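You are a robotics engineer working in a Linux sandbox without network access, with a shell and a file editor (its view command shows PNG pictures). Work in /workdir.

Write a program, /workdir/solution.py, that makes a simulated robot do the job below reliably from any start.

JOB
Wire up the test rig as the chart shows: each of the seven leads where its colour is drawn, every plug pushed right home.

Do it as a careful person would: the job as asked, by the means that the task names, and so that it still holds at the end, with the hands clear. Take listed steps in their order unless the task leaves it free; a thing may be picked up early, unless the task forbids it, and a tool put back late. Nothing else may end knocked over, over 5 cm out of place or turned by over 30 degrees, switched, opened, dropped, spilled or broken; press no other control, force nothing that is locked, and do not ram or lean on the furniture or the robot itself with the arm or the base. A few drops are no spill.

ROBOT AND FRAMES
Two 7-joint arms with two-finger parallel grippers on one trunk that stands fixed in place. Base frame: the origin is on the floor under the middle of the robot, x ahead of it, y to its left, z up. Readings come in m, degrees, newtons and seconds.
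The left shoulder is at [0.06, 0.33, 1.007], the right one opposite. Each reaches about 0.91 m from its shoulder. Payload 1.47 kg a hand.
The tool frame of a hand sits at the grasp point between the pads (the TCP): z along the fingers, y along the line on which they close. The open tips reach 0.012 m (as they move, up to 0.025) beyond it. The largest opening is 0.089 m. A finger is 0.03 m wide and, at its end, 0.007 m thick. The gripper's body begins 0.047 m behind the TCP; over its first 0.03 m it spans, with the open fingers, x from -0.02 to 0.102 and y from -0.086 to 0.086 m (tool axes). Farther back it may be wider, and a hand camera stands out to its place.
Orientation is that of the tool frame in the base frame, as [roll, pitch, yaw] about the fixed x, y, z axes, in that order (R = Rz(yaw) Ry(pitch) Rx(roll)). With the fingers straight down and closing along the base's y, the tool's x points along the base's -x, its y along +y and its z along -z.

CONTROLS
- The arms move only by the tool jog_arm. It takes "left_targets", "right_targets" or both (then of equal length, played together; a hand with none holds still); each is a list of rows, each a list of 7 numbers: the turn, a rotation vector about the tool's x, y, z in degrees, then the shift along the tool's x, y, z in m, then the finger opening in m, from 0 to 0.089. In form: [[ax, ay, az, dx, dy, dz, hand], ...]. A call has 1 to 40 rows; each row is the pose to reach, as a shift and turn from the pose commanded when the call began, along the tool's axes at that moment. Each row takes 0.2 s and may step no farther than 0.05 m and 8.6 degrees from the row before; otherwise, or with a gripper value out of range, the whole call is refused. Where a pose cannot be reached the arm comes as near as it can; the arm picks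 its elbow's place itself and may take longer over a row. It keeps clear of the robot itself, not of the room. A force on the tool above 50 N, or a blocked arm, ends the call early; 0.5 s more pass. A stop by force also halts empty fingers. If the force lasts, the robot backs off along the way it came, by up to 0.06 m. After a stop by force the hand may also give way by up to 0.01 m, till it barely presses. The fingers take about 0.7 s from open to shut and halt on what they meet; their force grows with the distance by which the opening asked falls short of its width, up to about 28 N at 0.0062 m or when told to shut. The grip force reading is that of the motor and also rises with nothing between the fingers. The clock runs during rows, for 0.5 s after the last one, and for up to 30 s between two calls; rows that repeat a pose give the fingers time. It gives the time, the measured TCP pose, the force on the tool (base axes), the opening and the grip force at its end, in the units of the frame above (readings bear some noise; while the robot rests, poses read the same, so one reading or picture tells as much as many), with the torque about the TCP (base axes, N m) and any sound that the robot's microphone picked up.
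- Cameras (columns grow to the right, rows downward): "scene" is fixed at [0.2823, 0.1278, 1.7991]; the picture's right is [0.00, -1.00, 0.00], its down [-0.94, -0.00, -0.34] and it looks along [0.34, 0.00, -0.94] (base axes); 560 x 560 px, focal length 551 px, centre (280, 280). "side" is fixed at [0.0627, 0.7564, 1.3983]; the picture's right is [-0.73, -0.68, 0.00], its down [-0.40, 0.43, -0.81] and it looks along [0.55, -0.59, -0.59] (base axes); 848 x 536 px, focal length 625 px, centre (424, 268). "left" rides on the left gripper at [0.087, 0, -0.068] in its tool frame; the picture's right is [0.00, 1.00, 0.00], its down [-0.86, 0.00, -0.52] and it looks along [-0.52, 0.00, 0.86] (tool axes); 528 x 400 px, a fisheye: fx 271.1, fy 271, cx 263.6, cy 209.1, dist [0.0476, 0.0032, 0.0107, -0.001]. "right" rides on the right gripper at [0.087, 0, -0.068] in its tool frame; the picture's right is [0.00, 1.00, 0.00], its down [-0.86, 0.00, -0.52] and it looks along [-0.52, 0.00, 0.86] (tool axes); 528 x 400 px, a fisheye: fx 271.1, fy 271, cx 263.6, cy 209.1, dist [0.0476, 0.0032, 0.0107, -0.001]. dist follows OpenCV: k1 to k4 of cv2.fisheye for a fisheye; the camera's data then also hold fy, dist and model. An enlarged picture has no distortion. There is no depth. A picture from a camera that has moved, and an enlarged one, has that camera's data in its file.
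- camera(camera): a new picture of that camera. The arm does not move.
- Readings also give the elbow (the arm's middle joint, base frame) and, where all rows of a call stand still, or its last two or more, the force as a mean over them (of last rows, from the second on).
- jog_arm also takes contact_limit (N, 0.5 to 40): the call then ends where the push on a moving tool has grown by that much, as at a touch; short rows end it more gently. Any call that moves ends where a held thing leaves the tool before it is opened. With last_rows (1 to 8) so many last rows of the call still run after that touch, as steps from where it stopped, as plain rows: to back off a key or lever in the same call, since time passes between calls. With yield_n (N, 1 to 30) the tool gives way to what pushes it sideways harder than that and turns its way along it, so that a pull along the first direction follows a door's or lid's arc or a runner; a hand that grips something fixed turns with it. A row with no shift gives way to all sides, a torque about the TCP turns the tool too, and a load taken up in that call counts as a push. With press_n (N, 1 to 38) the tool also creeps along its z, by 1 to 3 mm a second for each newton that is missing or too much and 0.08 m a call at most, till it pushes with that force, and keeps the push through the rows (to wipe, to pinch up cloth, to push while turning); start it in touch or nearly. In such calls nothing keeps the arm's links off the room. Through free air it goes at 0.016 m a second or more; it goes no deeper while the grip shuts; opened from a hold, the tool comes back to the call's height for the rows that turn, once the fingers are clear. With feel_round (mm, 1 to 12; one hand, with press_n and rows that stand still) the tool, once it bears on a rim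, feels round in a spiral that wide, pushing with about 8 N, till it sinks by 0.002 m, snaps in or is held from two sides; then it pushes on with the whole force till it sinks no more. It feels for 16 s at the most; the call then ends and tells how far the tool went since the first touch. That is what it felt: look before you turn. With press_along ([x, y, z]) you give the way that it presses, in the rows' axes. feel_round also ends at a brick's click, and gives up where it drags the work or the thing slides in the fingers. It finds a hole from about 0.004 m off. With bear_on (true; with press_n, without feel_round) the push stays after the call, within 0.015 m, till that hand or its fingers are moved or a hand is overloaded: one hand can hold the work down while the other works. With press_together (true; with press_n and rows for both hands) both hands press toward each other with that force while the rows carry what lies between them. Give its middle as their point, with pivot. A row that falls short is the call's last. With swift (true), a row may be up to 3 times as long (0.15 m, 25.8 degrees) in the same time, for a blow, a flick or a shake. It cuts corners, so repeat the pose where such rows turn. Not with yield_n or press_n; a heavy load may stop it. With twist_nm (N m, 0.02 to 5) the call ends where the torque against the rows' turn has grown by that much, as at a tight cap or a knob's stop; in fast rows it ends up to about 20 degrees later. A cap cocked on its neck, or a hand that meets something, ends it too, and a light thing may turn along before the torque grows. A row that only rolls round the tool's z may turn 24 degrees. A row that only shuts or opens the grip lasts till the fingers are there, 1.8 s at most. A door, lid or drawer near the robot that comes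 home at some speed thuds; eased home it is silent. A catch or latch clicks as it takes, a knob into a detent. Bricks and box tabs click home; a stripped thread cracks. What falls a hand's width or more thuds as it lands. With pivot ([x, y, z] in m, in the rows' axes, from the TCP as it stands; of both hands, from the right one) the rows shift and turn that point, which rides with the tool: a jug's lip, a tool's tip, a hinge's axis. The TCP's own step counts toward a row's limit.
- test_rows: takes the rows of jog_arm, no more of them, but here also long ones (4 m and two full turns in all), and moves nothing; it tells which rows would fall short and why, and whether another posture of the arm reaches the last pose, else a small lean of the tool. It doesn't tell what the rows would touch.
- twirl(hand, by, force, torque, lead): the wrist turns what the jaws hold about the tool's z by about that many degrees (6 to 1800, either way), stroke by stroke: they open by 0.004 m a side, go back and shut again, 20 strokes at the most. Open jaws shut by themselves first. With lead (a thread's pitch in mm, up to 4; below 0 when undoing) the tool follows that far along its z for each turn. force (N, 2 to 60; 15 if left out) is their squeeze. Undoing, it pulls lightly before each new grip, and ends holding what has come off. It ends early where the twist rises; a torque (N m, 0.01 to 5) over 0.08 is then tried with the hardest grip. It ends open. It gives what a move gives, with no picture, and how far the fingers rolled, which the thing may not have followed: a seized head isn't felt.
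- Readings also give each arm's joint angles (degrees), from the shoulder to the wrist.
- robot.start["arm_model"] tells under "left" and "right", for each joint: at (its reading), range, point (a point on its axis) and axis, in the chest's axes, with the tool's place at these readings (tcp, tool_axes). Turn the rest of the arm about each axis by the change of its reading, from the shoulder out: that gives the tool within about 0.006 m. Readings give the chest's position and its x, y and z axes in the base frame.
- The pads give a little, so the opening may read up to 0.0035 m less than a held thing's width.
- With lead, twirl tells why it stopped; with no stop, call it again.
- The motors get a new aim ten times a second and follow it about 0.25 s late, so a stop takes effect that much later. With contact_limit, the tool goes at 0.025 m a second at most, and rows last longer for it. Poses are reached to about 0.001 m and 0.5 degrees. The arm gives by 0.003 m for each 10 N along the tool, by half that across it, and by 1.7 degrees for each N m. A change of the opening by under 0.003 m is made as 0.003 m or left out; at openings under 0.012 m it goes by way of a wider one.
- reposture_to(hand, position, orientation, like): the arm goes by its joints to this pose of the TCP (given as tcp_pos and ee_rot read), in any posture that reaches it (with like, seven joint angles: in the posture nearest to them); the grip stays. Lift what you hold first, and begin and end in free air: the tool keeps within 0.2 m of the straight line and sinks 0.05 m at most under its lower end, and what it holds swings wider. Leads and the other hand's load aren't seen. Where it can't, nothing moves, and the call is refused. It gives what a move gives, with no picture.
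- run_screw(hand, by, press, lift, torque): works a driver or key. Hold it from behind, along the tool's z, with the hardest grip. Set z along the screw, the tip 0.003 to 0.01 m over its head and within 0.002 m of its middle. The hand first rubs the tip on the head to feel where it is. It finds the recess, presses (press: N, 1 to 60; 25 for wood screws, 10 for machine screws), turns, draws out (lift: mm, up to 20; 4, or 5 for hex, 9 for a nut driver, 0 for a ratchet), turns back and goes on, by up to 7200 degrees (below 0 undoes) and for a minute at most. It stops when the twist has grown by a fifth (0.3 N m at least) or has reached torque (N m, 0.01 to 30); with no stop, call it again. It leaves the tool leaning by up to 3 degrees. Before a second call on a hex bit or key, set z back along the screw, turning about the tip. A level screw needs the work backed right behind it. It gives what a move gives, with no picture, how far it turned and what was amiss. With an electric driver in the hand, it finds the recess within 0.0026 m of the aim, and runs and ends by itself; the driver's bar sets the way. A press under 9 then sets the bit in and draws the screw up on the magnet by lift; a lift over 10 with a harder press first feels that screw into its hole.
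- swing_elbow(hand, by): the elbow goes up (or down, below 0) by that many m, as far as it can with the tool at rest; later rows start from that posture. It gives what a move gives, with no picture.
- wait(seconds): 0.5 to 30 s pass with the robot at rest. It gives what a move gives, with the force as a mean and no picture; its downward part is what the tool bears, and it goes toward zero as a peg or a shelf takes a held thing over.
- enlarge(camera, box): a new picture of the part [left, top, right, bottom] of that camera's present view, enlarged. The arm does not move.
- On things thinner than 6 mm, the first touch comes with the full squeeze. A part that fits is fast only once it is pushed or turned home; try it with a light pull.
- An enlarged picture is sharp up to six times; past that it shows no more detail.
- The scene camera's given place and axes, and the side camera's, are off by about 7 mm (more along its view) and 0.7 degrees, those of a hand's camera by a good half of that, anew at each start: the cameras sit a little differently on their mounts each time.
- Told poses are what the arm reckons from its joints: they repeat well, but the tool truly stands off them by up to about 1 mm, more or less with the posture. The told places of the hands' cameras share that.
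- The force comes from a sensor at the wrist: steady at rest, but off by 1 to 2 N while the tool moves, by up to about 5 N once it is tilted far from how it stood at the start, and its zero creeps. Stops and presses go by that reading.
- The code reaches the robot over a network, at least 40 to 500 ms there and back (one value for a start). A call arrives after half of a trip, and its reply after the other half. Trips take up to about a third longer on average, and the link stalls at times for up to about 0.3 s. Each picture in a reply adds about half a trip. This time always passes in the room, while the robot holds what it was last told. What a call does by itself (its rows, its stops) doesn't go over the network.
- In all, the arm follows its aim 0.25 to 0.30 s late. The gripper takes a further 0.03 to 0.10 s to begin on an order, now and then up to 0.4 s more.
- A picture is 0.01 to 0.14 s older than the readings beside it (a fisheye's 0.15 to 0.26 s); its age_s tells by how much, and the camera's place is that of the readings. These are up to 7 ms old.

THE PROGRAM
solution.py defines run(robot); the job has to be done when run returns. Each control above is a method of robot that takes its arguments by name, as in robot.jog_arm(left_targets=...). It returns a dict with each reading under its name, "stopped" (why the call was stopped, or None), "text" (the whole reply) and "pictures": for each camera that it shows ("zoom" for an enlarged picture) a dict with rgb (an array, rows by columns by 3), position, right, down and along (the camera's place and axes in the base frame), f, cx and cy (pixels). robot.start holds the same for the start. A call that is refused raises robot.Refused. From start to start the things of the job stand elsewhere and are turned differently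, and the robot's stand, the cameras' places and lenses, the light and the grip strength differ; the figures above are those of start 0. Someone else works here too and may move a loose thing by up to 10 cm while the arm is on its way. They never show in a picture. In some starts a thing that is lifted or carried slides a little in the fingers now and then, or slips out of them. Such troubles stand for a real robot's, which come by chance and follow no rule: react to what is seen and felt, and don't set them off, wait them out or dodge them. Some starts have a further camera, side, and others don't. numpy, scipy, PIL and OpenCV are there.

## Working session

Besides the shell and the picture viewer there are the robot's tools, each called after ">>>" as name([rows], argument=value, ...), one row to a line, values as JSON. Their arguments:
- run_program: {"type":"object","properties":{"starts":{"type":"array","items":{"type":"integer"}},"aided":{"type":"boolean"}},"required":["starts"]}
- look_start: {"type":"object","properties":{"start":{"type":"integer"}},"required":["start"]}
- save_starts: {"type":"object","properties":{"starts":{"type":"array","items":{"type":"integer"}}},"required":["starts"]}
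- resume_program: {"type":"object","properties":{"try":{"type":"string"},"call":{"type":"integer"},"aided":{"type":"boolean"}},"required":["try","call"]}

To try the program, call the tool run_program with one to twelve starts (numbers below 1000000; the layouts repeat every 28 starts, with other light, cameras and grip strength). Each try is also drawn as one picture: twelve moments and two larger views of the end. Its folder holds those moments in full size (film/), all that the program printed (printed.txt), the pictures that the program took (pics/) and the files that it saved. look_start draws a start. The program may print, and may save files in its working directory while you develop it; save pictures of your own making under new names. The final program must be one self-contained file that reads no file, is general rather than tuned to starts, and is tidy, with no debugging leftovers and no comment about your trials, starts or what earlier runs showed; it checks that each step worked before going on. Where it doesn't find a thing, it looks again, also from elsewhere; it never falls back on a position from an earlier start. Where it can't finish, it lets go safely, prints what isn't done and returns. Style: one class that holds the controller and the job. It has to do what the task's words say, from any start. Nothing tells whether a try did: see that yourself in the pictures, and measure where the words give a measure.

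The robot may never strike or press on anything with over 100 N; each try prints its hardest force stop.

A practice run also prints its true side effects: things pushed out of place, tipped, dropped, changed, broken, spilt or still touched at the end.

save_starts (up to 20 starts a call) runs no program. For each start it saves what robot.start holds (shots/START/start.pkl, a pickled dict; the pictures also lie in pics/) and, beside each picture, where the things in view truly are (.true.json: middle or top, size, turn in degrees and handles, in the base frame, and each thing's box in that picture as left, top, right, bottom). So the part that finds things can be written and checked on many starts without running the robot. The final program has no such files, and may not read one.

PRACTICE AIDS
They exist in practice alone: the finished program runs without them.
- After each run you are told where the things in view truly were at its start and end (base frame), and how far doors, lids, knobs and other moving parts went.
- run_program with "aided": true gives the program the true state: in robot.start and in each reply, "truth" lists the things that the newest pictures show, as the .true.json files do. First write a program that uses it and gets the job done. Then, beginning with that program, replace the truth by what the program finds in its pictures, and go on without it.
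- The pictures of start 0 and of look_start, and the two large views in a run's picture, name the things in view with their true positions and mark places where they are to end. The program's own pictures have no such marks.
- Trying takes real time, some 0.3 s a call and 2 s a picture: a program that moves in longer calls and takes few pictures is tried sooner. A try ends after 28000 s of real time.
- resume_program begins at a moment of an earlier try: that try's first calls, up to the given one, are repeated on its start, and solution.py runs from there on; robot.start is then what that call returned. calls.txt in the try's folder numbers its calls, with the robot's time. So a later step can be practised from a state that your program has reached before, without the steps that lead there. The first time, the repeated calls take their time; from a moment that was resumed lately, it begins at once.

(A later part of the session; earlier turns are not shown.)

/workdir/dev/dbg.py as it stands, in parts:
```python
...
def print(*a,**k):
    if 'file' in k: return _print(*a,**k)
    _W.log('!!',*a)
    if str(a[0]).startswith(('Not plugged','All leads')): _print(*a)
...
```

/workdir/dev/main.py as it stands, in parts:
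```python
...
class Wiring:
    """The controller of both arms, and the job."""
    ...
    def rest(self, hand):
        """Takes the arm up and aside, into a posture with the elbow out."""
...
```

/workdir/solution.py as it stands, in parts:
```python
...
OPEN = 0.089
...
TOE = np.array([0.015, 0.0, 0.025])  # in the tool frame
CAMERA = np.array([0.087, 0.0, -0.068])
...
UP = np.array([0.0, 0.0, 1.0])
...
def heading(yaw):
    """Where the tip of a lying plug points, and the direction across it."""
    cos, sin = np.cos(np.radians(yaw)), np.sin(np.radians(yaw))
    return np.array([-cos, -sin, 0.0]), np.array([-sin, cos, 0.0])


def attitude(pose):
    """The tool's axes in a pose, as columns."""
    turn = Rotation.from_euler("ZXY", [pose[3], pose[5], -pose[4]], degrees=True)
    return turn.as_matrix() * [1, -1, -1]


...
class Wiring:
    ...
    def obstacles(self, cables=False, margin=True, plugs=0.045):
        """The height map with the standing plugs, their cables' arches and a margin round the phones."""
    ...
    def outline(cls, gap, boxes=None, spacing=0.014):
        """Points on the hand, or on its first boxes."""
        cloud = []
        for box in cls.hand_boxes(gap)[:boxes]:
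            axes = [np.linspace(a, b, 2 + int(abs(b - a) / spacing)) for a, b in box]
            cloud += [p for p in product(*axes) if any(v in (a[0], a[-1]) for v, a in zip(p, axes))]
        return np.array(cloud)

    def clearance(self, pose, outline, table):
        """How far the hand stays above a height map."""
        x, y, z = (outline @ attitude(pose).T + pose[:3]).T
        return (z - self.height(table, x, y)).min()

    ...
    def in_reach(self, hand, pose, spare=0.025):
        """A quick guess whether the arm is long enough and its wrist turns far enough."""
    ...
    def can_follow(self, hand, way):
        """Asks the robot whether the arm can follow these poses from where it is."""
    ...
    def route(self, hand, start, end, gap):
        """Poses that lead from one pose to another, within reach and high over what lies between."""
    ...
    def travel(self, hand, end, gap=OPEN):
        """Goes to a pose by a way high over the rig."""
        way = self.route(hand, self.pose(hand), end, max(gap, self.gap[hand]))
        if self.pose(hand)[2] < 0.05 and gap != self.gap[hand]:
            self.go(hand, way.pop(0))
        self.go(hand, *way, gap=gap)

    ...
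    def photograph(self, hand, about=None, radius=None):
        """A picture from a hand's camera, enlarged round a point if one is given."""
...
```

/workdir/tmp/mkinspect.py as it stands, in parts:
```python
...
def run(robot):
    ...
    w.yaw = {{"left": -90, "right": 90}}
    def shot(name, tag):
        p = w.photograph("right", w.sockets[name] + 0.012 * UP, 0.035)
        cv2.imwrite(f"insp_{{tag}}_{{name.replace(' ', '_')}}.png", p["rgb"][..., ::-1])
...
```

```bash
cd /workdir && python3 - <<'EOF'
s=open('tmp/mkinspect.py').read()
i=s.index('    def shot(name, tag):'); j=s.index("'''\nopen(")
s=s[:i]+'''    table, outline = w.obstacles(cables=True), w.outline(OPEN)
    def look(names, yaws):
        target = np.mean([w.sockets[n] for n in names], axis=0)
        for elev, yaw, dist, lean in product((25, 32, 40), yaws, (0.24, 0.3), (70, 60, 80)):
            pose = np.array([0, 0, 0, yaw, lean, 0.0])
            eye = target + dist * (np.cos(np.radians(elev)) * heading(yaw)[0] + np.sin(np.radians(elev)) * UP)
            pose[:3] = eye - attitude(pose) @ (CAMERA - TOE)
            if (w.in_reach("right", pose) and w.clearance(pose, outline, table) > 0.015
                    and w.can_follow("right", w.route("right", w.pose("right"), pose, OPEN))):
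                w.travel("right", pose)
                print(names, elev, yaw, dist, lean)
                for name in names:
                    p = w.photograph("right", w.sockets[name] + 0.012 * UP, 0.035)
                    cv2.imwrite(f"insp_{{name.replace(' ', '_')}}.png", p["rgb"][..., ::-1])
                return
        print("no view", names)
    look(("pink phone", "purple phone"), (60, 75, 45))
    look(("hub 3", "hub 2", "hub 1", "hub 12V", "jig DATA"), (45, 55, 35, 65))
'''+s[j:]
open('tmp/mkinspect.py','w').write(s)
EOF
python3 tmp/mkinspect.py 87 && python3 -m py_compile solution.py
```

```text
(no output)
```

>>> resume_program(try="050_start87", call=646, aided=true)

```text
start 87: the program ran to its end; ended at 1130 s after 16 calls; force stops 0; side effects: none; picture: runs/051_start87/film.png
truly, at the start (base frame, m): black lead middle [0.647, 0.22, 0.753]; black plug middle [0.518, 0.205, 0.756], turned -76.0 degrees; black plug middle [0.527, 0.172, 0.756], turned -76.0 degrees; red lead middle [0.627, 0.261, 0.753]; red plug middle [0.518, 0.29, 0.756], turned -122.0 degrees; red plug middle [0.5, 0.261, 0.756], turned -122.0 degrees; yellow lead middle [0.546, 0.354, 0.753]; yellow plug middle [0.419, 0.377, 0.756], turned -93.0 degrees; yellow plug middle [0.418, 0.343, 0.756], turned -93.0 degrees; grey lead middle [0.635, 0.481, 0.753]; grey plug middle [0.51, 0.455, 0.756], turned -64.0 degrees; grey plug middle [0.525, 0.425, 0.756], turned -64.0 degrees; white lead middle [0.592, -0.204, 0.752]; white plug middle [0.466, -0.22, 0.754], turned -62.0 degrees; white plug middle [0.482, -0.25, 0.754], turned -62.0 degrees; blue lead middle [0.455, -0.228, 0.757]
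truly, at the end (base frame, m): black lead middle [0.568, 0.08, 0.86]; black plug middle [0.567, 0.093, 0.829], turned -89.0 degrees; black plug middle [0.467, 0.125, 0.795], turned 180.0 degrees; red lead middle [0.63, 0.059, 0.853]; red plug middle [0.567, 0.007, 0.803], turned -90.0 degrees; red plug middle [0.567, 0.128, 0.829], turned -91.0 degrees; yellow lead middle [0.56, 0.058, 0.854]; yellow plug middle [0.567, -0.031, 0.804], turned -85.0 degrees; yellow plug middle [0.467, 0.082, 0.795], turned -89.0 degrees; grey lead middle [0.513, 0.039, 0.867]; grey plug middle [0.443, -0.04, 0.794], turned -179.0 degrees; grey plug middle [0.567, 0.043, 0.831], turned 49.0 degrees; white lead middle [0.546, -0.175, 0.785]; white plug middle [0.457, -0.079, 0.794], turned -88.0 degrees; white plug middle [0.437, -0.276, 0.754], turned -36.0 degrees; blue lead middle [0.576, -0.158, 0.842]
[0.467 0.082 0.75 ] -0.12564843786169325
black plug [0.567, 0.093, 0.829] 1
black plug [0.467, 0.125, 0.795] 0
red plug [0.567, 0.007, 0.803] 0
red plug [0.567, 0.128, 0.829] 0
yellow plug [0.567, -0.031, 0.804] 0
yellow plug [0.467, 0.082, 0.795] 0
grey plug [0.443, -0.04, 0.794] 1
grey plug [0.567, 0.043, 0.831] 68
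white plug [0.457, -0.079, 0.794] 62
white plug [0.437, -0.276, 0.754] 90
('pink phone', 'purple phone') 25 60 0.24 70
('hub 3', 'hub 2', 'hub 1', 'hub 12V', 'jig DATA') 25 65 0.3 70
```

```bash
cd /workdir && cp dev/main.py solution.py && ls runs/051_start87 && python3 - <<'EOF'
import cv2,glob,numpy as np,os
t=[]
for p in sorted(glob.glob('/workdir/runs/051_start87/insp_*.png')):
    im=cv2.resize(cv2.imread(p),(400,400)); cv2.putText(im,os.path.basename(p)[5:-4],(2,18),0,0.6,(0,0,255),2); t.append(im)
t+= [np.zeros_like(t[0])]*(8-len(t))
cv2.imwrite('/workdir/tmp/m.png',np.vstack([np.hstack(t[:4]),np.hstack(t[4:])]))
EOF
```

```text
calls.txt
film
film.png
insp_hub_1.png
insp_hub_12V.png
insp_hub_2.png
insp_hub_3.png
insp_jig_DATA.png
insp_pink_phone.png
insp_purple_phone.png
pics
printed.txt
solution.py
```

View /workdir/tmp/m.png

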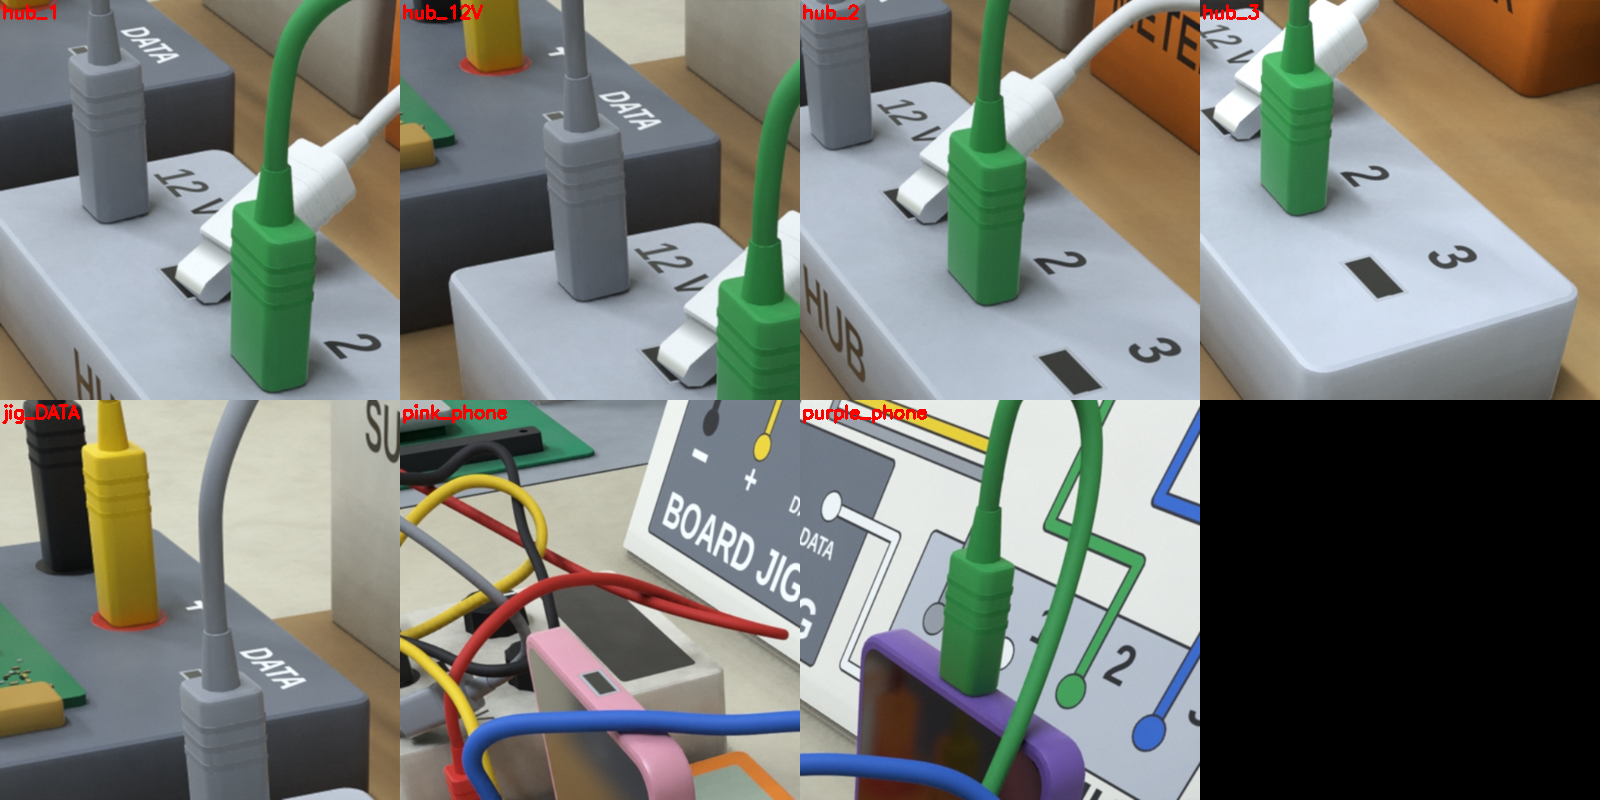

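```bash
cd /workdir && cat > dev/inspect_tail.py <<'EOF'


def run(robot):
    w = Wiring(robot)
    w.run()
    table, outline = w.obstacles(cables=True), w.outline(OPEN)

    def look(names, yaws):
        target = np.mean([w.sockets[n] for n in names], axis=0)
        for elev, yaw, dist, lean in product((25, 32, 40), yaws, (0.24, 0.3), (70, 60, 80)):
            pose = np.array([0, 0, 0, yaw, lean, 0.0])
            eye = target + dist * (np.cos(np.radians(elev)) * heading(yaw)[0] + np.sin(np.radians(elev)) * UP)
            pose[:3] = eye - attitude(pose) @ (CAMERA - TOE)
            if (w.in_reach("right", pose) and w.clearance(pose, outline, table) > 0.015
                    and w.can_follow("right", w.route("right", w.pose("right"), pose, OPEN))):
                w.travel("right", pose)
                for name in names:
                    p = w.photograph("right", w.sockets[name] + 0.012 * UP, 0.03)
                    cv2.imwrite(f"insp_{name.replace(' ', '_')}.png", p["rgb"][..., ::-1])
                return
        print("(inspection: no view)", names)

    try:
        look(("pink phone", "purple phone"), (60, 75, 45))
        look(("hub 3", "hub 2", "jig DATA"), (45, 55, 35, 65))
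        w.rest("right")
    except Exception as trouble:
        print("(inspection)", trouble)
EOF
cat dev/main.py dev/inspect_tail.py > solution.py && python3 -m py_compile solution.py
```

```text
(no output)
```

>>> run_program(starts=[96,97,98,99,100,101,102,103,104,105,106,107])

```text
start 96: the program ran to its end; ended at 1001 s after 629 calls; force stops 0; side effects: none; picture: runs/052_start96/film.png
truly, at the start (base frame, m): black lead middle [0.761, 0.266, 0.753]; black plug middle [0.634, 0.246, 0.756], turned -73.0 degrees; black plug middle [0.643, 0.213, 0.756], turned -74.0 degrees; red lead middle [0.674, 0.303, 0.753]; red plug middle [0.545, 0.313, 0.756], turned -86.0 degrees; red plug middle [0.548, 0.279, 0.756], turned -86.0 degrees; yellow lead middle [0.689, 0.359, 0.753]; yellow plug middle [0.561, 0.38, 0.756], turned -93.0 degrees; yellow plug middle [0.56, 0.346, 0.756], turned -93.0 degrees; grey lead middle [0.663, 0.46, 0.753]; grey plug middle [0.538, 0.478, 0.756], turned -90.0 degrees; grey plug middle [0.538, 0.444, 0.756], turned -90.0 degrees; white lead middle [0.634, -0.188, 0.752]; white plug middle [0.518, -0.14, 0.754], turned -105.0 degrees; white plug middle [0.509, -0.173, 0.754], turned -105.0 degrees; blue lead middle [0.774, -0.276, 0.752]
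truly, at the end (base frame, m): black lead middle [0.716, 0.141, 0.869]; black plug middle [0.717, 0.143, 0.829], turned -90.0 degrees; black plug middle [0.617, 0.175, 0.795], turned -180.0 degrees; red lead middle [0.782, 0.12, 0.851]; red plug middle [0.717, 0.057, 0.803], turned 180.0 degrees; red plug middle [0.717, 0.178, 0.829], turned -90.0 degrees; yellow lead middle [0.704, 0.113, 0.862]; yellow plug middle [0.717, 0.019, 0.803], turned -85.0 degrees; yellow plug middle [0.617, 0.132, 0.795], turned -90.0 degrees; grey lead middle [0.691, 0.019, 0.88]; grey plug middle [0.593, 0.01, 0.794], turned -91.0 degrees; grey plug middle [0.717, 0.108, 0.83], turned -105.0 degrees; white lead middle [0.674, 0.019, 0.837]; white plug middle [0.593, -0.026, 0.794], turned -90.0 degrees; white plug middle [0.616, 0.088, 0.796], turned -90.0 degrees; blue lead middle [0.71, -0.094, 0.864]
All leads are plugged in.

start 97: the program ran to its end; ended at 927 s after 555 calls; force stops 0; side effects: none; picture: runs/052_start97/film.png
truly, at the start (base frame, m): black lead middle [0.678, 0.174, 0.753]; black plug middle [0.557, 0.201, 0.756], turned -106.0 degrees; black plug middle [0.547, 0.169, 0.756], turned -106.0 degrees; red lead middle [0.642, 0.261, 0.753]; red plug middle [0.514, 0.277, 0.756], turned -90.0 degrees; red plug middle [0.512, 0.243, 0.756], turned -90.0 degrees; yellow lead middle [0.691, 0.318, 0.753]; yellow plug middle [0.578, 0.381, 0.756], turned -112.0 degrees; yellow plug middle [0.565, 0.351, 0.756], turned -107.0 degrees; grey lead middle [0.625, 0.408, 0.753]; grey plug middle [0.504, 0.436, 0.756], turned -100.0 degrees; grey plug middle [0.498, 0.402, 0.756], turned -100.0 degrees; white lead middle [0.593, -0.22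, 0.752]; white plug middle [0.477, -0.188, 0.754], turned -109.0 degrees; white plug middle [0.466, -0.221, 0.754], turned -109.0 degrees; blue lead middle [0.675, -0.263, 0.752]
truly, at the end (base frame, m): black lead middle [0.671, 0.099, 0.873]; black plug middle [0.667, 0.093, 0.829], turned -89.0 degrees; black plug middle [0.567, 0.125, 0.795], turned 90.0 degrees; red lead middle [0.731, 0.071, 0.848]; red plug middle [0.667, 0.007, 0.803], turned -180.0 degrees; red plug middle [0.667, 0.128, 0.829], turned -90.0 degrees; yellow lead middle [0.666, 0.058, 0.872]; yellow plug middle [0.667, -0.031, 0.803], turned -180.0 degrees; yellow plug middle [0.567, 0.082, 0.795], turned -90.0 degrees; grey lead middle [0.595, 0.064, 0.853]; grey plug middle [0.543, -0.04, 0.794], turned -179.0 degrees; grey plug middle [0.667, 0.058, 0.83], turned -89.0 degrees; white lead middle [0.612, -0.044, 0.856]; white plug middle [0.543, -0.076, 0.794], turned -90.0 degrees; white plug middle [0.566, 0.038, 0.796], turned -90.0 degrees; blue lead middle [0.659, -0.144, 0.864]
All leads are plugged in.

start 98: the program ran to its end; ended at 3669 s after 1754 calls; force stops 34, the hardest at 79 N; side effects: tr blue lead a on the floor; tr blue lead b on the floor; tr green lead a on the floor; tr green lead b on the floor; picture: runs/052_start98/film.png
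truly, at the start (base frame, m): black lead middle [0.676, 0.304, 0.753]; black plug middle [0.547, 0.314, 0.756], turned -87.0 degrees; black plug middle [0.549, 0.28, 0.756], turned -87.0 degrees; red lead middle [0.562, 0.37, 0.753]; red plug middle [0.435, 0.396, 0.756], turned -94.0 degrees; red plug middle [0.433, 0.362, 0.756], turned -94.0 degrees; yellow lead middle [0.644, 0.438, 0.762]; yellow plug middle [0.517, 0.447, 0.756], turned -63.0 degrees; yellow plug middle [0.518, 0.411, 0.756], turned -120.0 degrees; grey lead middle [0.689, 0.473, 0.754]; grey plug middle [0.589, 0.549, 0.756], turned -122.0 degrees; grey plug middle [0.572, 0.52, 0.756], turned -116.0 degrees; white lead middle [0.652, -0.169, 0.752]; white plug middle [0.527, -0.157, 0.754], turned -88.0 degrees; white plug middle [0.528, -0.191, 0.754], turned -88.0 degrees; blue lead middle [0.534, -0.173, 0.756]
truly, at the end (base frame, m): black lead middle [0.603, 0.238, 0.872]; black plug middle [0.617, 0.193, 0.829], turned -91.0 degrees; black plug middle [0.517, 0.225, 0.795], turned 179.0 degrees; red lead middle [0.682, 0.17, 0.849]; red plug middle [0.617, 0.107, 0.803], turned -180.0 degrees; red plug middle [0.617, 0.228, 0.829], turned -91.0 degrees; yellow lead middle [0.592, 0.177, 0.861]; yellow plug middle [0.617, 0.069, 0.803], turned -87.0 degrees; yellow plug middle [0.517, 0.182, 0.795], turned 179.0 degrees; grey lead middle [0.605, 0.251, 0.829]; grey plug middle [0.519, 0.383, 0.756], turned -176.0 degrees; grey plug middle [0.617, 0.158, 0.83], turned -180.0 degrees; white lead middle [0.571, 0.071, 0.847]; white plug middle [0.493, 0.024, 0.794], turned 89.0 degrees; white plug middle [0.516, 0.139, 0.796], turned -89.0 degrees; blue lead middle [0.344, -0.133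, 0.005]
ht hand did not arrive (stopped in row 6 (right hand): the force on the tool passed its limit at 50 N (the readings are from after the stop); the commanded pose is now the measured one)
green to purple phone: the right hand did not arrive (stopped in row 2 (right hand): the force on the tool passed its limit at 57 N (the readings are from after the stop) (hand on the other arm); the commanded pose is now the measured one)
green to purple phone: the right hand did not arrive (stopped in row 2 (right hand): the force on the tool passed its limit at 59 N (the readings are from after the stop) (hand on the other arm); the commanded pose is now the measured one)
green to purple phone: the right hand did not arrive (stopped in row 7 (left hand): the force on the tool passed its limit at 50 N (the readings are from after the stop) (hand on the other arm); the commanded pose is now the measured one)
green to purple phone: the right hand did not arrive (stopped in row 7 (right hand): the force on the tool passed its limit at 50 N (the readings are from after the stop); the commanded pose is now the measured one)
green to purple phone: the right hand did not arrive (stopped in row 8 (right hand): the force on the tool passed its limit at 50 N (the readings are from after the stop); the commanded pose is now the measured one)
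green to purple phone: the right hand did not arrive (stopped in row 10 (left hand): the force on the tool passed its limit at 52 N (the readings are from after the stop) (hand on the other arm); the commanded pose is now the measured one)
green to purple phone: the right hand did not arrive (stopped in row 21 (right hand): the force on the tool passed its limit at 50 N (the readings are from after the stop) (hand on the other arm); the commanded pose is now the measured one)
green to hub 2: the right hand did not arrive (out of reach)
green to hub 2: the right hand did not arrive (stopped in row 9 (right hand): the force on the tool passed its limit at 50 N (the readings are from after the stop); the commanded pose is now the measured one)
green to hub 2: the right hand did not arrive (stopped in row 21 (right hand): the force on the tool passed its limit at 50 N (the readings are from after the stop) (hand on the other arm); the commanded pose is now the measured one)
green to purple phone: the right hand did not arrive (out of reach)
grey to supply 12V: the plug is not held well
Not plugged in: hub 12V, hub 2, hub 3, pink phone, purple phone

start 99: the program ran to its end; ended at 886 s after 600 calls; force stops 0; side effects: none; picture: runs/052_start99/film.png
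truly, at the start (base frame, m): black lead middle [0.669, 0.13, 0.757]; black plug middle [0.552, 0.172, 0.756], turned -111.0 degrees; black plug middle [0.539, 0.14, 0.756], turned -111.0 degrees; red lead middle [0.606, 0.183, 0.753]; red plug middle [0.488, 0.235, 0.756], turned -106.0 degrees; red plug middle [0.478, 0.203, 0.756], turned -106.0 degrees; yellow lead middle [0.552, 0.286, 0.753]; yellow plug middle [0.425, 0.308, 0.756], turned -92.0 degrees; yellow plug middle [0.424, 0.274, 0.756], turned -92.0 degrees; grey lead middle [0.567, 0.363, 0.753]; grey plug middle [0.444, 0.395, 0.756], turned -97.0 degrees; grey plug middle [0.44, 0.361, 0.756], turned -97.0 degrees; white lead middle [0.645, -0.289, 0.752]; white plug middle [0.526, -0.249, 0.754], turned -100.0 degrees; white plug middle [0.519, -0.283, 0.754], turned -100.0 degrees; blue lead middle [0.537, -0.378, 0.752]
truly, at the end (base frame, m): black lead middle [0.593, 0.117, 0.873]; black plug middle [0.617, 0.043, 0.829], turned -91.0 degrees; black plug middle [0.517, 0.075, 0.795], turned -90.0 degrees; red lead middle [0.682, 0.023, 0.847]; red plug middle [0.617, -0.043, 0.803], turned -179.0 degrees; red plug middle [0.617, 0.078, 0.829], turned -91.0 degrees; yellow lead middle [0.619, 0.009, 0.85]; yellow plug middle [0.617, -0.081, 0.803], turned 180.0 degrees; yellow plug middle [0.517, 0.032, 0.795], turned -91.0 degrees; grey lead middle [0.559, 0.021, 0.863]; grey plug middle [0.493, -0.09, 0.794], turned -179.0 degrees; grey plug middle [0.617, 0.008, 0.83], turned -90.0 degrees; white lead middle [0.572, -0.082, 0.849]; white plug middle [0.493, -0.126, 0.794], turned -90.0 degrees; white plug middle [0.517, -0.012, 0.795], turned -90.0 degrees; blue lead middle [0.6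, -0.213, 0.871]
green to purple phone: the plug sits badly in the fingers
All leads are plugged in.

start 100: the program ran to its end; ended at 1251 s after 704 calls; force stops 0; side effects: none; picture: runs/052_start100/film.png
truly, at the start (base frame, m): black lead middle [0.523, 0.136, 0.753]; black plug middle [0.397, 0.153, 0.756], turned -95.0 degrees; black plug middle [0.394, 0.12, 0.756], turned -95.0 degrees; red lead middle [0.6, 0.237, 0.753]; red plug middle [0.471, 0.245, 0.756], turned -86.0 degrees; red plug middle [0.473, 0.211, 0.756], turned -86.0 degrees; yellow lead middle [0.563, 0.325, 0.754]; yellow plug middle [0.436, 0.347, 0.756], turned -91.0 degrees; yellow plug middle [0.434, 0.311, 0.756], turned -92.0 degrees; grey lead middle [0.487, 0.329, 0.753]; grey plug middle [0.379, 0.395, 0.756], turned -113.0 degrees; grey plug middle [0.365, 0.364, 0.756], turned -116.0 degrees; white lead middle [0.594, -0.254, 0.752]; white plug middle [0.47, -0.235, 0.754], turned -91.0 degrees; white plug middle [0.469, -0.269, 0.754], turned -91.0 degrees; blue lead middle [0.567, -0.362, 0.752]
truly, at the end (base frame, m): black lead middle [0.568, 0.042, 0.872]; black plug middle [0.567, 0.043, 0.829], turned -89.0 degrees; black plug middle [0.467, 0.075, 0.795], turned -179.0 degrees; red lead middle [0.633, 0.021, 0.849]; red plug middle [0.567, -0.043, 0.803], turned -179.0 degrees; red plug middle [0.567, 0.078, 0.829], turned -90.0 degrees; yellow lead middle [0.564, 0.008, 0.865]; yellow plug middle [0.567, -0.081, 0.803], turned -179.0 degrees; yellow plug middle [0.467, 0.032, 0.795], turned -92.0 degrees; grey lead middle [0.536, -0.082, 0.891]; grey plug middle [0.443, -0.09, 0.794], turned -179.0 degrees; grey plug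 middle [0.567, 0.008, 0.83], turned -90.0 degrees; white lead middle [0.522, -0.083, 0.837]; white plug middle [0.443, -0.126, 0.794], turned -90.0 degrees; white plug middle [0.467, -0.012, 0.795], turned -91.0 degrees; blue lead middle [0.558, -0.195, 0.862]
white to hub 1: the fingers shut on nothing
green to purple phone: the plug sits badly in the fingers
All leads are plugged in.

start 101: the program ran to its end; ended at 1581 s after 826 calls; force stops 0; side effects: none; picture: runs/052_start101/film.png
truly, at the start (base frame, m): black lead middle [0.611, 0.324, 0.753]; black plug middle [0.495, 0.357, 0.756], turned -115.0 degrees; black plug middle [0.481, 0.326, 0.756], turned -115.0 degrees; red lead middle [0.738, 0.4, 0.753]; red plug middle [0.632, 0.421, 0.756], turned -122.0 degrees; red plug middle [0.614, 0.392, 0.756], turned -122.0 degrees; yellow lead middle [0.618, 0.499, 0.754]; yellow plug middle [0.492, 0.466, 0.756], turned -68.0 degrees; yellow plug middle [0.505, 0.434, 0.756], turned -69.0 degrees; grey lead middle [0.634, 0.531, 0.753]; grey plug middle [0.52, 0.584, 0.756], turned -104.0 degrees; grey plug middle [0.51, 0.551, 0.756], turned -106.0 degrees; white lead middle [0.565, -0.039, 0.755]; white plug middle [0.438, -0.014, 0.754], turned -82.0 degrees; white plug middle [0.456, -0.033, 0.754], turned -86.0 degrees; blue lead middle [0.585, -0.179, 0.756]
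truly, at the end (base frame, m): black lead middle [0.654, 0.317, 0.834]; black plug middle [0.567, 0.275, 0.795], turned -91.0 degrees; black plug middle [0.667, 0.243, 0.829], turned -90.0 degrees; red lead middle [0.725, 0.212, 0.843]; red plug middle [0.667, 0.157, 0.803], turned -90.0 degrees; red plug middle [0.667, 0.278, 0.829], turned -90.0 degrees; yellow lead middle [0.652, 0.207, 0.85]; yellow plug middle [0.667, 0.119, 0.803], turned -179.0 degrees; yellow plug middle [0.567, 0.232, 0.795], turned -91.0 degrees; grey lead middle [0.641, 0.184, 0.864]; grey plug middle [0.667, 0.208, 0.83], turned -90.0 degrees; grey plug middle [0.543, 0.11, 0.794], turned 180.0 degrees; white lead middle [0.614, 0.105, 0.829]; white plug middle [0.543, 0.074, 0.794], turned -89.0 degrees; white plug middle [0.567, 0.188, 0.795], turned -91.0 degrees; blue lead middle [0.658, 0.002, 0.861]
white to jig DATA: the plug is not held well
white to jig DATA: the plug is not held well
white to jig DATA: the plug is not held well
white to jig DATA: the plug is not held well
white to jig DATA: the plug is not held well
All leads are plugged in.

start 102: the program ran to its end; ended at 1147 s after 718 calls; force stops 0; side effects: none; picture: runs/052_start102/film.png
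truly, at the start (base frame, m): black lead middle [0.651, 0.282, 0.753]; black plug middle [0.529, 0.315, 0.756], turned -103.0 degrees; black plug middle [0.521, 0.282, 0.756], turned -103.0 degrees; red lead middle [0.639, 0.388, 0.757]; red plug middle [0.51, 0.395, 0.756], turned -82.0 degrees; red plug middle [0.515, 0.361, 0.756], turned -82.0 degrees; yellow lead middle [0.707, 0.411, 0.753]; yellow plug middle [0.584, 0.452, 0.756], turned -100.0 degrees; yellow plug middle [0.578, 0.418, 0.756], turned -100.0 degrees; grey lead middle [0.587, 0.527, 0.753]; grey plug middle [0.464, 0.553, 0.756], turned -94.0 degrees; grey plug middle [0.461, 0.519, 0.756], turned -94.0 degrees; white lead middle [0.589, -0.093, 0.758]; white plug middle [0.483, -0.164, 0.754], turned -34.0 degrees; white plug middle [0.481, -0.106, 0.754], turned -56.0 degrees; blue lead middle [0.694, -0.237, 0.752]
truly, at the end (base frame, m): black lead middle [0.67, 0.183, 0.866]; black plug middle [0.667, 0.194, 0.829], turned -92.0 degrees; black plug middle [0.567, 0.225, 0.796], turned 180.0 degrees; red lead middle [0.728, 0.179, 0.848]; red plug middle [0.667, 0.107, 0.803], turned -179.0 degrees; red plug middle [0.667, 0.228, 0.829], turned -90.0 degrees; yellow lead middle [0.661, 0.152, 0.859]; yellow plug middle [0.667, 0.069, 0.803], turned -88.0 degrees; yellow plug middle [0.567, 0.182, 0.795], turned -90.0 degrees; grey lead middle [0.643, 0.066, 0.88]; grey plug middle [0.543, 0.06, 0.794], turned -179.0 degrees; grey plug middle [0.667, 0.158, 0.83], turned -105.0 degrees; white lead middle [0.614, 0.056, 0.828]; white plug middle [0.543, 0.024, 0.794], turned -91.0 degrees; white plug middle [0.566, 0.138, 0.796], turned -90.0 degrees; blue lead middle [0.659, -0.045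, 0.864]
white to hub 1: the plug is not held well
All leads are plugged in.

start 103: the program ran to its end; ended at 1295 s after 789 calls; force stops 0; side effects: none; picture: runs/052_start103/film.png
truly, at the start (base frame, m): black lead middle [0.59, 0.236, 0.753]; black plug middle [0.465, 0.27, 0.756], turned -98.0 degrees; black plug middle [0.461, 0.236, 0.756], turned -98.0 degrees; red lead middle [0.719, 0.31, 0.753]; red plug middle [0.607, 0.345, 0.756], turned -74.0 degrees; red plug middle [0.617, 0.313, 0.756], turned -74.0 degrees; yellow lead middle [0.595, 0.401, 0.753]; yellow plug middle [0.465, 0.397, 0.756], turned -76.0 degrees; yellow plug middle [0.473, 0.364, 0.756], turned -76.0 degrees; grey lead middle [0.745, 0.438, 0.753]; grey plug middle [0.626, 0.481, 0.756], turned -102.0 degrees; grey plug middle [0.619, 0.448, 0.756], turned -102.0 degrees; white lead middle [0.65, -0.194, 0.753]; white plug middle [0.535, -0.139, 0.754], turned -110.0 degrees; white plug middle [0.53, -0.164, 0.754], turned -108.0 degrees; blue lead middle [0.61, -0.238, 0.753]
truly, at the end (base frame, m): black lead middle [0.666, 0.193, 0.824]; black plug middle [0.567, 0.175, 0.795], turned 180.0 degrees; black plug middle [0.667, 0.143, 0.829], turned -89.0 degrees; red lead middle [0.695, 0.096, 0.843]; red plug middle [0.667, 0.057, 0.803], turned -146.0 degrees; red plug middle [0.667, 0.178, 0.829], turned -105.0 degrees; yellow lead middle [0.667, 0.105, 0.841]; yellow plug middle [0.667, 0.019, 0.803], turned -180.0 degrees; yellow plug middle [0.567, 0.132, 0.795], turned -91.0 degrees; grey lead middle [0.598, 0.111, 0.852]; grey plug middle [0.543, 0.01, 0.794], turned -180.0 degrees; grey plug middle [0.667, 0.108, 0.83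], turned -75.0 degrees; white lead middle [0.611, -0.002, 0.832]; white plug middle [0.543, -0.026, 0.795], turned -90.0 degrees; white plug middle [0.567, 0.088, 0.795], turned -91.0 degrees; blue lead middle [0.636, -0.07, 0.86]
white to jig DATA: the plug sits badly in the fingers
All leads are plugged in.

start 104: the program ran to its end; ended at 956 s after 599 calls; force stops 0; side effects: none; picture: runs/052_start104/film.png
truly, at the start (base frame, m): black lead middle [0.494, 0.281, 0.753]; black plug middle [0.373, 0.318, 0.756], turned -108.0 degrees; black plug middle [0.363, 0.285, 0.756], turned -108.0 degrees; red lead middle [0.496, 0.43, 0.757]; red plug middle [0.377, 0.393, 0.756], turned -71.0 degrees; red plug middle [0.388, 0.361, 0.756], turned -71.0 degrees; yellow lead middle [0.563, 0.367, 0.753]; yellow plug middle [0.462, 0.449, 0.756], turned -121.0 degrees; yellow plug middle [0.444, 0.42, 0.756], turned -121.0 degrees; grey lead middle [0.652, 0.492, 0.753]; grey plug middle [0.532, 0.532, 0.756], turned -100.0 degrees; grey plug middle [0.526, 0.498, 0.756], turned -100.0 degrees; white lead middle [0.514, -0.113, 0.752]; white plug middle [0.39, -0.091, 0.754], turned -92.0 degrees; white plug middle [0.389, -0.125, 0.754], turned -92.0 degrees; blue lead middle [0.589, -0.277, 0.752]
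truly, at the end (base frame, m): black lead middle [0.564, 0.25, 0.833]; black plug middle [0.467, 0.225, 0.795], turned -179.0 degrees; black plug middle [0.567, 0.193, 0.829], turned -90.0 degrees; red lead middle [0.629, 0.178, 0.85]; red plug middle [0.567, 0.107, 0.803], turned -179.0 degrees; red plug middle [0.567, 0.228, 0.829], turned -90.0 degrees; yellow lead middle [0.569, 0.16, 0.85]; yellow plug middle [0.567, 0.069, 0.803], turned -179.0 degrees; yellow plug middle [0.467, 0.182, 0.795], turned -90.0 degrees; grey lead middle [0.499, 0.165, 0.87]; grey plug middle [0.443, 0.06, 0.794], turned -180.0 degrees; grey plug middle [0.567, 0.158, 0.83], turned -91.0 degrees; white lead middle [0.522, 0.067, 0.836]; white plug middle [0.442, 0.024, 0.794], turned -90.0 degrees; white plug middle [0.466, 0.138, 0.795], turned -90.0 degrees; blue lead middle [0.559, -0.046, 0.864]
white to hub 1: the fingers shut on nothing
white to hub 1: the right hand did not arrive (stopped in row 3 (right hand): the held thing left the tool; the commanded pose is now the measured one)
All leads are plugged in.

start 105: the program ran to its end; ended at 933 s after 567 calls; force stops 0; side effects: none; picture: runs/052_start105/film.png
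truly, at the start (base frame, m): black lead middle [0.602, 0.182, 0.753]; black plug middle [0.476, 0.211, 0.756], turned -95.0 degrees; black plug middle [0.473, 0.177, 0.756], turned -95.0 degrees; red lead middle [0.648, 0.28, 0.753]; red plug middle [0.519, 0.292, 0.756], turned -88.0 degrees; red plug middle [0.521, 0.258, 0.756], turned -88.0 degrees; yellow lead middle [0.591, 0.36, 0.753]; yellow plug middle [0.461, 0.362, 0.756], turned -83.0 degrees; yellow plug middle [0.465, 0.328, 0.756], turned -83.0 degrees; grey lead middle [0.664, 0.421, 0.753]; grey plug middle [0.538, 0.436, 0.756], turned -89.0 degrees; grey plug middle [0.539, 0.402, 0.756], turned -89.0 degrees; white lead middle [0.728, -0.271, 0.752]; white plug middle [0.615, -0.216, 0.754], turned -108.0 degrees; white plug middle [0.604, -0.248, 0.754], turned -108.0 degrees; blue lead middle [0.658, -0.392, 0.754]
truly, at the end (base frame, m): black lead middle [0.67, 0.142, 0.83]; black plug middle [0.567, 0.125, 0.795], turned -179.0 degrees; black plug middle [0.667, 0.093, 0.829], turned -89.0 degrees; red lead middle [0.732, 0.074, 0.845]; red plug middle [0.667, 0.007, 0.803], turned -179.0 degrees; red plug middle [0.667, 0.128, 0.829], turned -90.0 degrees; yellow lead middle [0.67, 0.059, 0.848]; yellow plug middle [0.667, -0.031, 0.803], turned -179.0 degrees; yellow plug middle [0.567, 0.082, 0.795], turned -90.0 degrees; grey lead middle [0.602, 0.066, 0.868]; grey plug middle [0.543, -0.04, 0.794], turned 180.0 degrees; grey plug middle [0.667, 0.058, 0.83], turned -90.0 degrees; white lead middle [0.623, -0.033, 0.839]; white plug middle [0.543, -0.076, 0.793], turned -91.0 degrees; white plug middle [0.566, 0.038, 0.796], turned -90.0 degrees; blue lead middle [0.659, -0.145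, 0.865]
All leads are plugged in.

start 106: the program ran to its end; ended at 3662 s after 1879 calls; force stops 3, the hardest at 50 N; side effects: none; picture: runs/052_start106/film.png
truly, at the start (base frame, m): black lead middle [0.6, 0.187, 0.753]; black plug middle [0.473, 0.163, 0.756], turned -73.0 degrees; black plug middle [0.483, 0.132, 0.756], turned -71.0 degrees; red lead middle [0.581, 0.231, 0.753]; red plug middle [0.448, 0.235, 0.756], turned -84.0 degrees; red plug middle [0.458, 0.206, 0.756], turned -87.0 degrees; yellow lead middle [0.668, 0.233, 0.754]; yellow plug middle [0.576, 0.318, 0.756], turned -117.0 degrees; yellow plug middle [0.536, 0.272, 0.756], turned -113.0 degrees; grey lead middle [0.559, 0.418, 0.753]; grey plug middle [0.435, 0.397, 0.756], turned -73.0 degrees; grey plug middle [0.445, 0.365, 0.756], turned -73.0 degrees; white lead middle [0.536, -0.272, 0.753]; white plug middle [0.405, -0.242, 0.754], turned -98.0 degrees; white plug middle [0.422, -0.278, 0.754], turned -105.0 degrees; blue lead middle [0.665, -0.291, 0.755]
truly, at the end (base frame, m): black lead middle [0.607, 0.109, 0.859]; black plug middle [0.517, 0.075, 0.795], turned 1.0 degrees; black plug middle [0.617, 0.043, 0.829], turned 0.0 degrees; red lead middle [0.628, 0.067, 0.851]; red plug middle [0.617, -0.043, 0.803], turned -180.0 degrees; red plug middle [0.617, 0.078, 0.829], turned -90.0 degrees; yellow lead middle [0.617, 0.009, 0.846]; yellow plug middle [0.617, -0.081, 0.803], turned -90.0 degrees; yellow plug middle [0.517, 0.032, 0.795], turned -90.0 degrees; grey lead middle [0.549, -0.059, 0.782]; grey plug middle [0.578, -0.201, 0.767], turned -85.0 degrees; grey plug middle [0.573, -0.125, 0.765], turned -21.0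 degrees; white lead middle [0.574, -0.103, 0.788]; white plug middle [0.595, -0.236, 0.757], turned 67.0 degrees; white plug middle [0.517, -0.012, 0.795], turned -90.0 degrees; blue lead middle [0.603, -0.197, 0.836]
black to supply -: the fingers shut on nothing
green to hub 2: the plug did not go in
green to hub 2: the plug is not held well
green to hub 2: the plug did not go in
white in jig DATA: no plug was to be gripped in the socket
white in hub 1: no plug was to be gripped in the socket
white to hub 1: the right hand did not arrive (out of reach)
white to hub 1: the plug sits badly in the fingers
green to hub 2: the plug sits badly in the fingers
green to hub 2: the plug sits badly in the fingers
white to hub 1: the plug is not held well
white to hub 1: the plug is not held well
white to hub 1: something lies under the fingers
green in purple phone: no plug was to be gripped in the socket
Not plugged in: hub 1, purple phone

start 107: the program ran to its end; ended at 1036 s after 572 calls; force stops 0; side effects: none; picture: runs/052_start107/film.png
truly, at the start (base frame, m): black lead middle [0.646, 0.232, 0.753]; black plug middle [0.519, 0.256, 0.756], turned -94.0 degrees; black plug middle [0.516, 0.223, 0.756], turned -94.0 degrees; red lead middle [0.699, 0.322, 0.753]; red plug middle [0.581, 0.355, 0.756], turned -99.0 degrees; red plug middle [0.576, 0.321, 0.756], turned -99.0 degrees; yellow lead middle [0.548, 0.354, 0.753]; yellow plug middle [0.447, 0.354, 0.756], turned -119.0 degrees; yellow plug middle [0.431, 0.324, 0.756], turned -119.0 degrees; grey lead middle [0.667, 0.464, 0.753]; grey plug middle [0.541, 0.479, 0.756], turned -89.0 degrees; grey plug middle [0.542, 0.445, 0.756], turned -89.0 degrees; white lead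 middle [0.654, -0.159, 0.752]; white plug middle [0.528, -0.157, 0.754], turned -83.0 degrees; white plug middle [0.532, -0.19, 0.754], turned -83.0 degrees; blue lead middle [0.529, -0.209, 0.752]
truly, at the end (base frame, m): black lead middle [0.605, 0.201, 0.831]; black plug middle [0.617, 0.143, 0.829], turned -90.0 degrees; black plug middle [0.517, 0.175, 0.795], turned 90.0 degrees; red lead middle [0.676, 0.122, 0.857]; red plug middle [0.617, 0.057, 0.803], turned -180.0 degrees; red plug middle [0.617, 0.178, 0.829], turned -90.0 degrees; yellow lead middle [0.617, 0.11, 0.861]; yellow plug middle [0.617, 0.019, 0.803], turned -90.0 degrees; yellow plug middle [0.517, 0.132, 0.795], turned -90.0 degrees; grey lead middle [0.549, 0.115, 0.87]; grey plug middle [0.493, 0.01, 0.794], turned -180.0 degrees; grey plug middle [0.617, 0.108, 0.83], turned -90.0 degrees; white lead middle [0.573, 0.017, 0.845]; white plug middle [0.493, -0.026, 0.794], turned -91.0 degrees; white plug middle [0.517, 0.088, 0.796], turned -89.0 degrees; blue lead middle [0.594, -0.129, 0.88]
All leads are plugged in.
```

```bash
cd /workdir && cp dev/main.py solution.py && cut -c1-230 runs/052_start98/printed.txt | head -60; ls runs/052_start98/film; ls runs/052_start98/pics | grep png | tr '\n' ' '
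```

```text
white to jig DATA: the right hand did not arrive (stopped in row 3 (right hand): the force on the tool passed its limit at 50 N (the readings are from after the stop); the commanded pose is now the measured one)
green to hub 2: the fingers shut on nothing
green to hub 2: the right hand did not arrive (stopped in row 3 (left hand): the force on the tool passed its limit at 60 N (the readings are from after the stop) (hand on the other arm); the commanded pose is now the measured one
green to hub 2: the right hand did not arrive (stopped in row 6 (right hand): the force on the tool passed its limit at 50 N (the readings are from after the stop) (hand on the other arm); the commanded pose is now the measured on
green to hub 2: the right hand did not arrive (stopped in row 6 (right hand): the force on the tool passed its limit at 50 N (the readings are from after the stop); the commanded pose is now the measured one)
green to purple phone: the right hand did not arrive (stopped in row 2 (right hand): the force on the tool passed its limit at 57 N (the readings are from after the stop) (hand on the other arm); the commanded pose is now the meas
green to purple phone: the right hand did not arrive (stopped in row 2 (right hand): the force on the tool passed its limit at 59 N (the readings are from after the stop) (hand on the other arm); the commanded pose is now the meas
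green to purple phone: the right hand did not arrive (stopped in row 7 (left hand): the force on the tool passed its limit at 50 N (the readings are from after the stop) (hand on the other arm); the commanded pose is now the measu
green to purple phone: the right hand did not arrive (stopped in row 7 (right hand): the force on the tool passed its limit at 50 N (the readings are from after the stop); the commanded pose is now the measured one)
green to purple phone: the right hand did not arrive (stopped in row 8 (right hand): the force on the tool passed its limit at 50 N (the readings are from after the stop); the commanded pose is now the measured one)
green to purple phone: the right hand did not arrive (stopped in row 10 (left hand): the force on the tool passed its limit at 52 N (the readings are from after the stop) (hand on the other arm); the commanded pose is now the meas
green to purple phone: the right hand did not arrive (stopped in row 21 (right hand): the force on the tool passed its limit at 50 N (the readings are from after the stop) (hand on the other arm); the commanded pose is now the mea
green to hub 2: the right hand did not arrive (out of reach)
green to hub 2: the right hand did not arrive (stopped in row 9 (right hand): the force on the tool passed its limit at 50 N (the readings are from after the stop); the commanded pose is now the measured one)
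green to hub 2: the right hand did not arrive (stopped in row 21 (right hand): the force on the tool passed its limit at 50 N (the readings are from after the stop) (hand on the other arm); the commanded pose is now the measured o
green to purple phone: the right hand did not arrive (out of reach)
grey to supply 12V: the plug is not held well
Not plugged in: hub 12V, hub 2, hub 3, pink phone, purple phone
00_0s.png
01_80s.png
02_175s.png
03_345s.png
04_659s.png
05_918s.png
06_1257s.png
07_1714s.png
08_2339s.png
09_2731s.png
10_3192s.png
11_3669s.png
000_left.png 000_right.png 000_scene.png 000_side.png 009_zoom.png 012_zoom.png 016_zoom.png 019_zoom.png 023_zoom.png 026_zoom.png 034_zoom.png 037_zoom.png 041_zoom.png 044_zoom.png 048_zoom.png 058_left.png 062_zoom.png 071_zoom.png 096_left.png 1003_right.png 1006_right.png 1009_right.png 100_zoom.png 1012_zoom.png 1024_right.png 1027_right.png 1030_right.png 1033_zoom.png 1044_right.png 1047_right.png 1050_right.png 1053_zoom.png 1065_right.png 1068_right.png 1071_right.png 1082_right.png 1085_right.png 1088_right.png 1098_right.png 109_zoom.png 1101_right.png 1104_right.png 1107_zoom.png 1118_right.png 1121_right.png 1124_right.png 1127_zoom.png 1138_right.png 1141_right.png 1144_right.png 1147_zoom.png 1158_right.png 1161_right.png 1164_right.png 1168_zoom.png 1179_right.png 1182_right.png 1185_right.png 1188_zoom.png 1199_right.png 1202_right.png 1205_right.png 1208_zoom.png 1220_right.png 1223_right.png 1226_right.png 1229_zoom.png 1240_right.png 1243_right.png 1246_right.png 1249_zoom.png 1260_right.png 1263_right.png 1266_right.png 1270_zoom.png 1281_right.png 1284_right.png 1287_right.png 1290_zoom.png 1301_right.png 1304_right.png 1307_right.png 1310_zoom.png 1321_right.png 1325_right.png 1328_right.png 1331_zoom.png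 133_left.png 1342_right.png 1345_right.png 1348_right.png 1351_zoom.png 1365_right.png 1368_right.png 1371_right.png 1374_zoom.png 137_zoom.png 1386_right.png 1389_right.png 1392_right.png 1395_zoom.png 1406_right.png 1409_right.png 1412_right.png 1415_zoom.png 1426_right.png 1429_right.png 1432_right.png 1435_zoom.png 1447_right.png 1450_right.png 1453_right.png 1456_zoom.png 1467_right.png 1470_right.png 1473_right.png 1476_zoom.png 1487_right.png 1490_right.png 1493_right.png 1496_zoom.png 1508_right.png 1511_right.png 1514_right.png 1517_zoom.png 1535_right.png 1538_right.png 153_left.png 1541_right.png 1544_zoom.png 1547_zoom.png 1550_zoom.png 1561_right.png 1564_right.png 1567_right.png 1570_zoom.png 157_zoom.png 1589_right.png 1592_right.png 1595_right.png 1598_zoom.png 1616_right.png 1619_right.png 1622_right.png 1625_zoom.png 1634_right.png 1637_right.png 1640_right.png 1643_right.png 1649_right.png 1652_right.png 1655_right.png 1658_right.png 165_zoom.png 1664_right.png 1668_right.png 1671_right.png 1674_right.png 1680_right.png 1683_right.png 1686_right.png 1689_right.png 1695_right.png 1698_right.png 1701_right.png 1704_right.png 1710_right.png 1713_right.png 1716_right.png 1719_right.png 1728_left.png 1731_zoom.png 1745_left.png 1748_zoom.png 1755_zoom.png 1766_left.png 1769_zoom.png 1776_zoom.png 1819_zoom.png 1820_zoom.png 1823_zoom.png 1824_zoom.png 1825_zoom.png 188_left.png 191_zoom.png 199_zoom.png 221_left.png 224_zoom.png 232_zoom.png 254_left.png 257_zoom.png 264_zoom.png 294_right.png 297_zoom.png 300_zoom.png 315_right.png 318_zoom.png 322_zoom.png 337_right.png 340_zoom.png 352_right.png 355_zoom.png 367_right.png 370_zoom.png 373_zoom.png 388_right.png 391_zoom.png 394_zoom.png 397_zoom.png 400_right.png 404_zoom.png 407_zoom.png 410_zoom.png 413_right.png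 416_zoom.png 419_zoom.png 423_zoom.png 426_right.png 429_zoom.png 432_zoom.png 435_zoom.png 441_right.png 445_zoom.png 458_right.png 461_zoom.png 476_right.png 479_zoom.png 491_right.png 494_zoom.png 505_right.png 508_zoom.png 523_right.png 526_zoom.png 534_zoom.png 540_zoom.png 558_right.png 562_zoom.png 571_zoom.png 589_right.png 593_right.png 596_right.png 599_zoom.png 610_right.png 614_right.png 617_right.png 620_zoom.png 631_right.png 634_right.png 637_right.png 641_zoom.png 652_right.png 655_right.png 658_right.png 661_zoom.png 664_zoom.png 677_right.png 680_right.png 683_right.png 686_zoom.png 698_right.png 701_right.png 704_right.png 707_zoom.png 729_right.png 732_right.png 735_right.png 745_right.png 748_right.png 751_right.png 761_right.png 765_right.png 768_right.png 789_right.png 792_right.png 795_right.png 807_right.png 811_right.png 814_right.png 824_right.png 827_right.png 830_right.png 840_right.png 843_right.png 846_right.png 857_right.png 860_right.png 863_right.png 866_zoom.png 880_right.png 883_right.png 886_right.png 889_zoom.png 901_right.png 904_right.png 907_right.png 910_zoom.png 920_right.png 923_right.png 926_right.png 929_zoom.png 941_right.png 944_right.png 947_right.png 950_zoom.png 962_right.png 965_right.png 968_right.png 971_zoom.png 983_right.png 986_right.png 989_right.png 992_zoom.png 
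```

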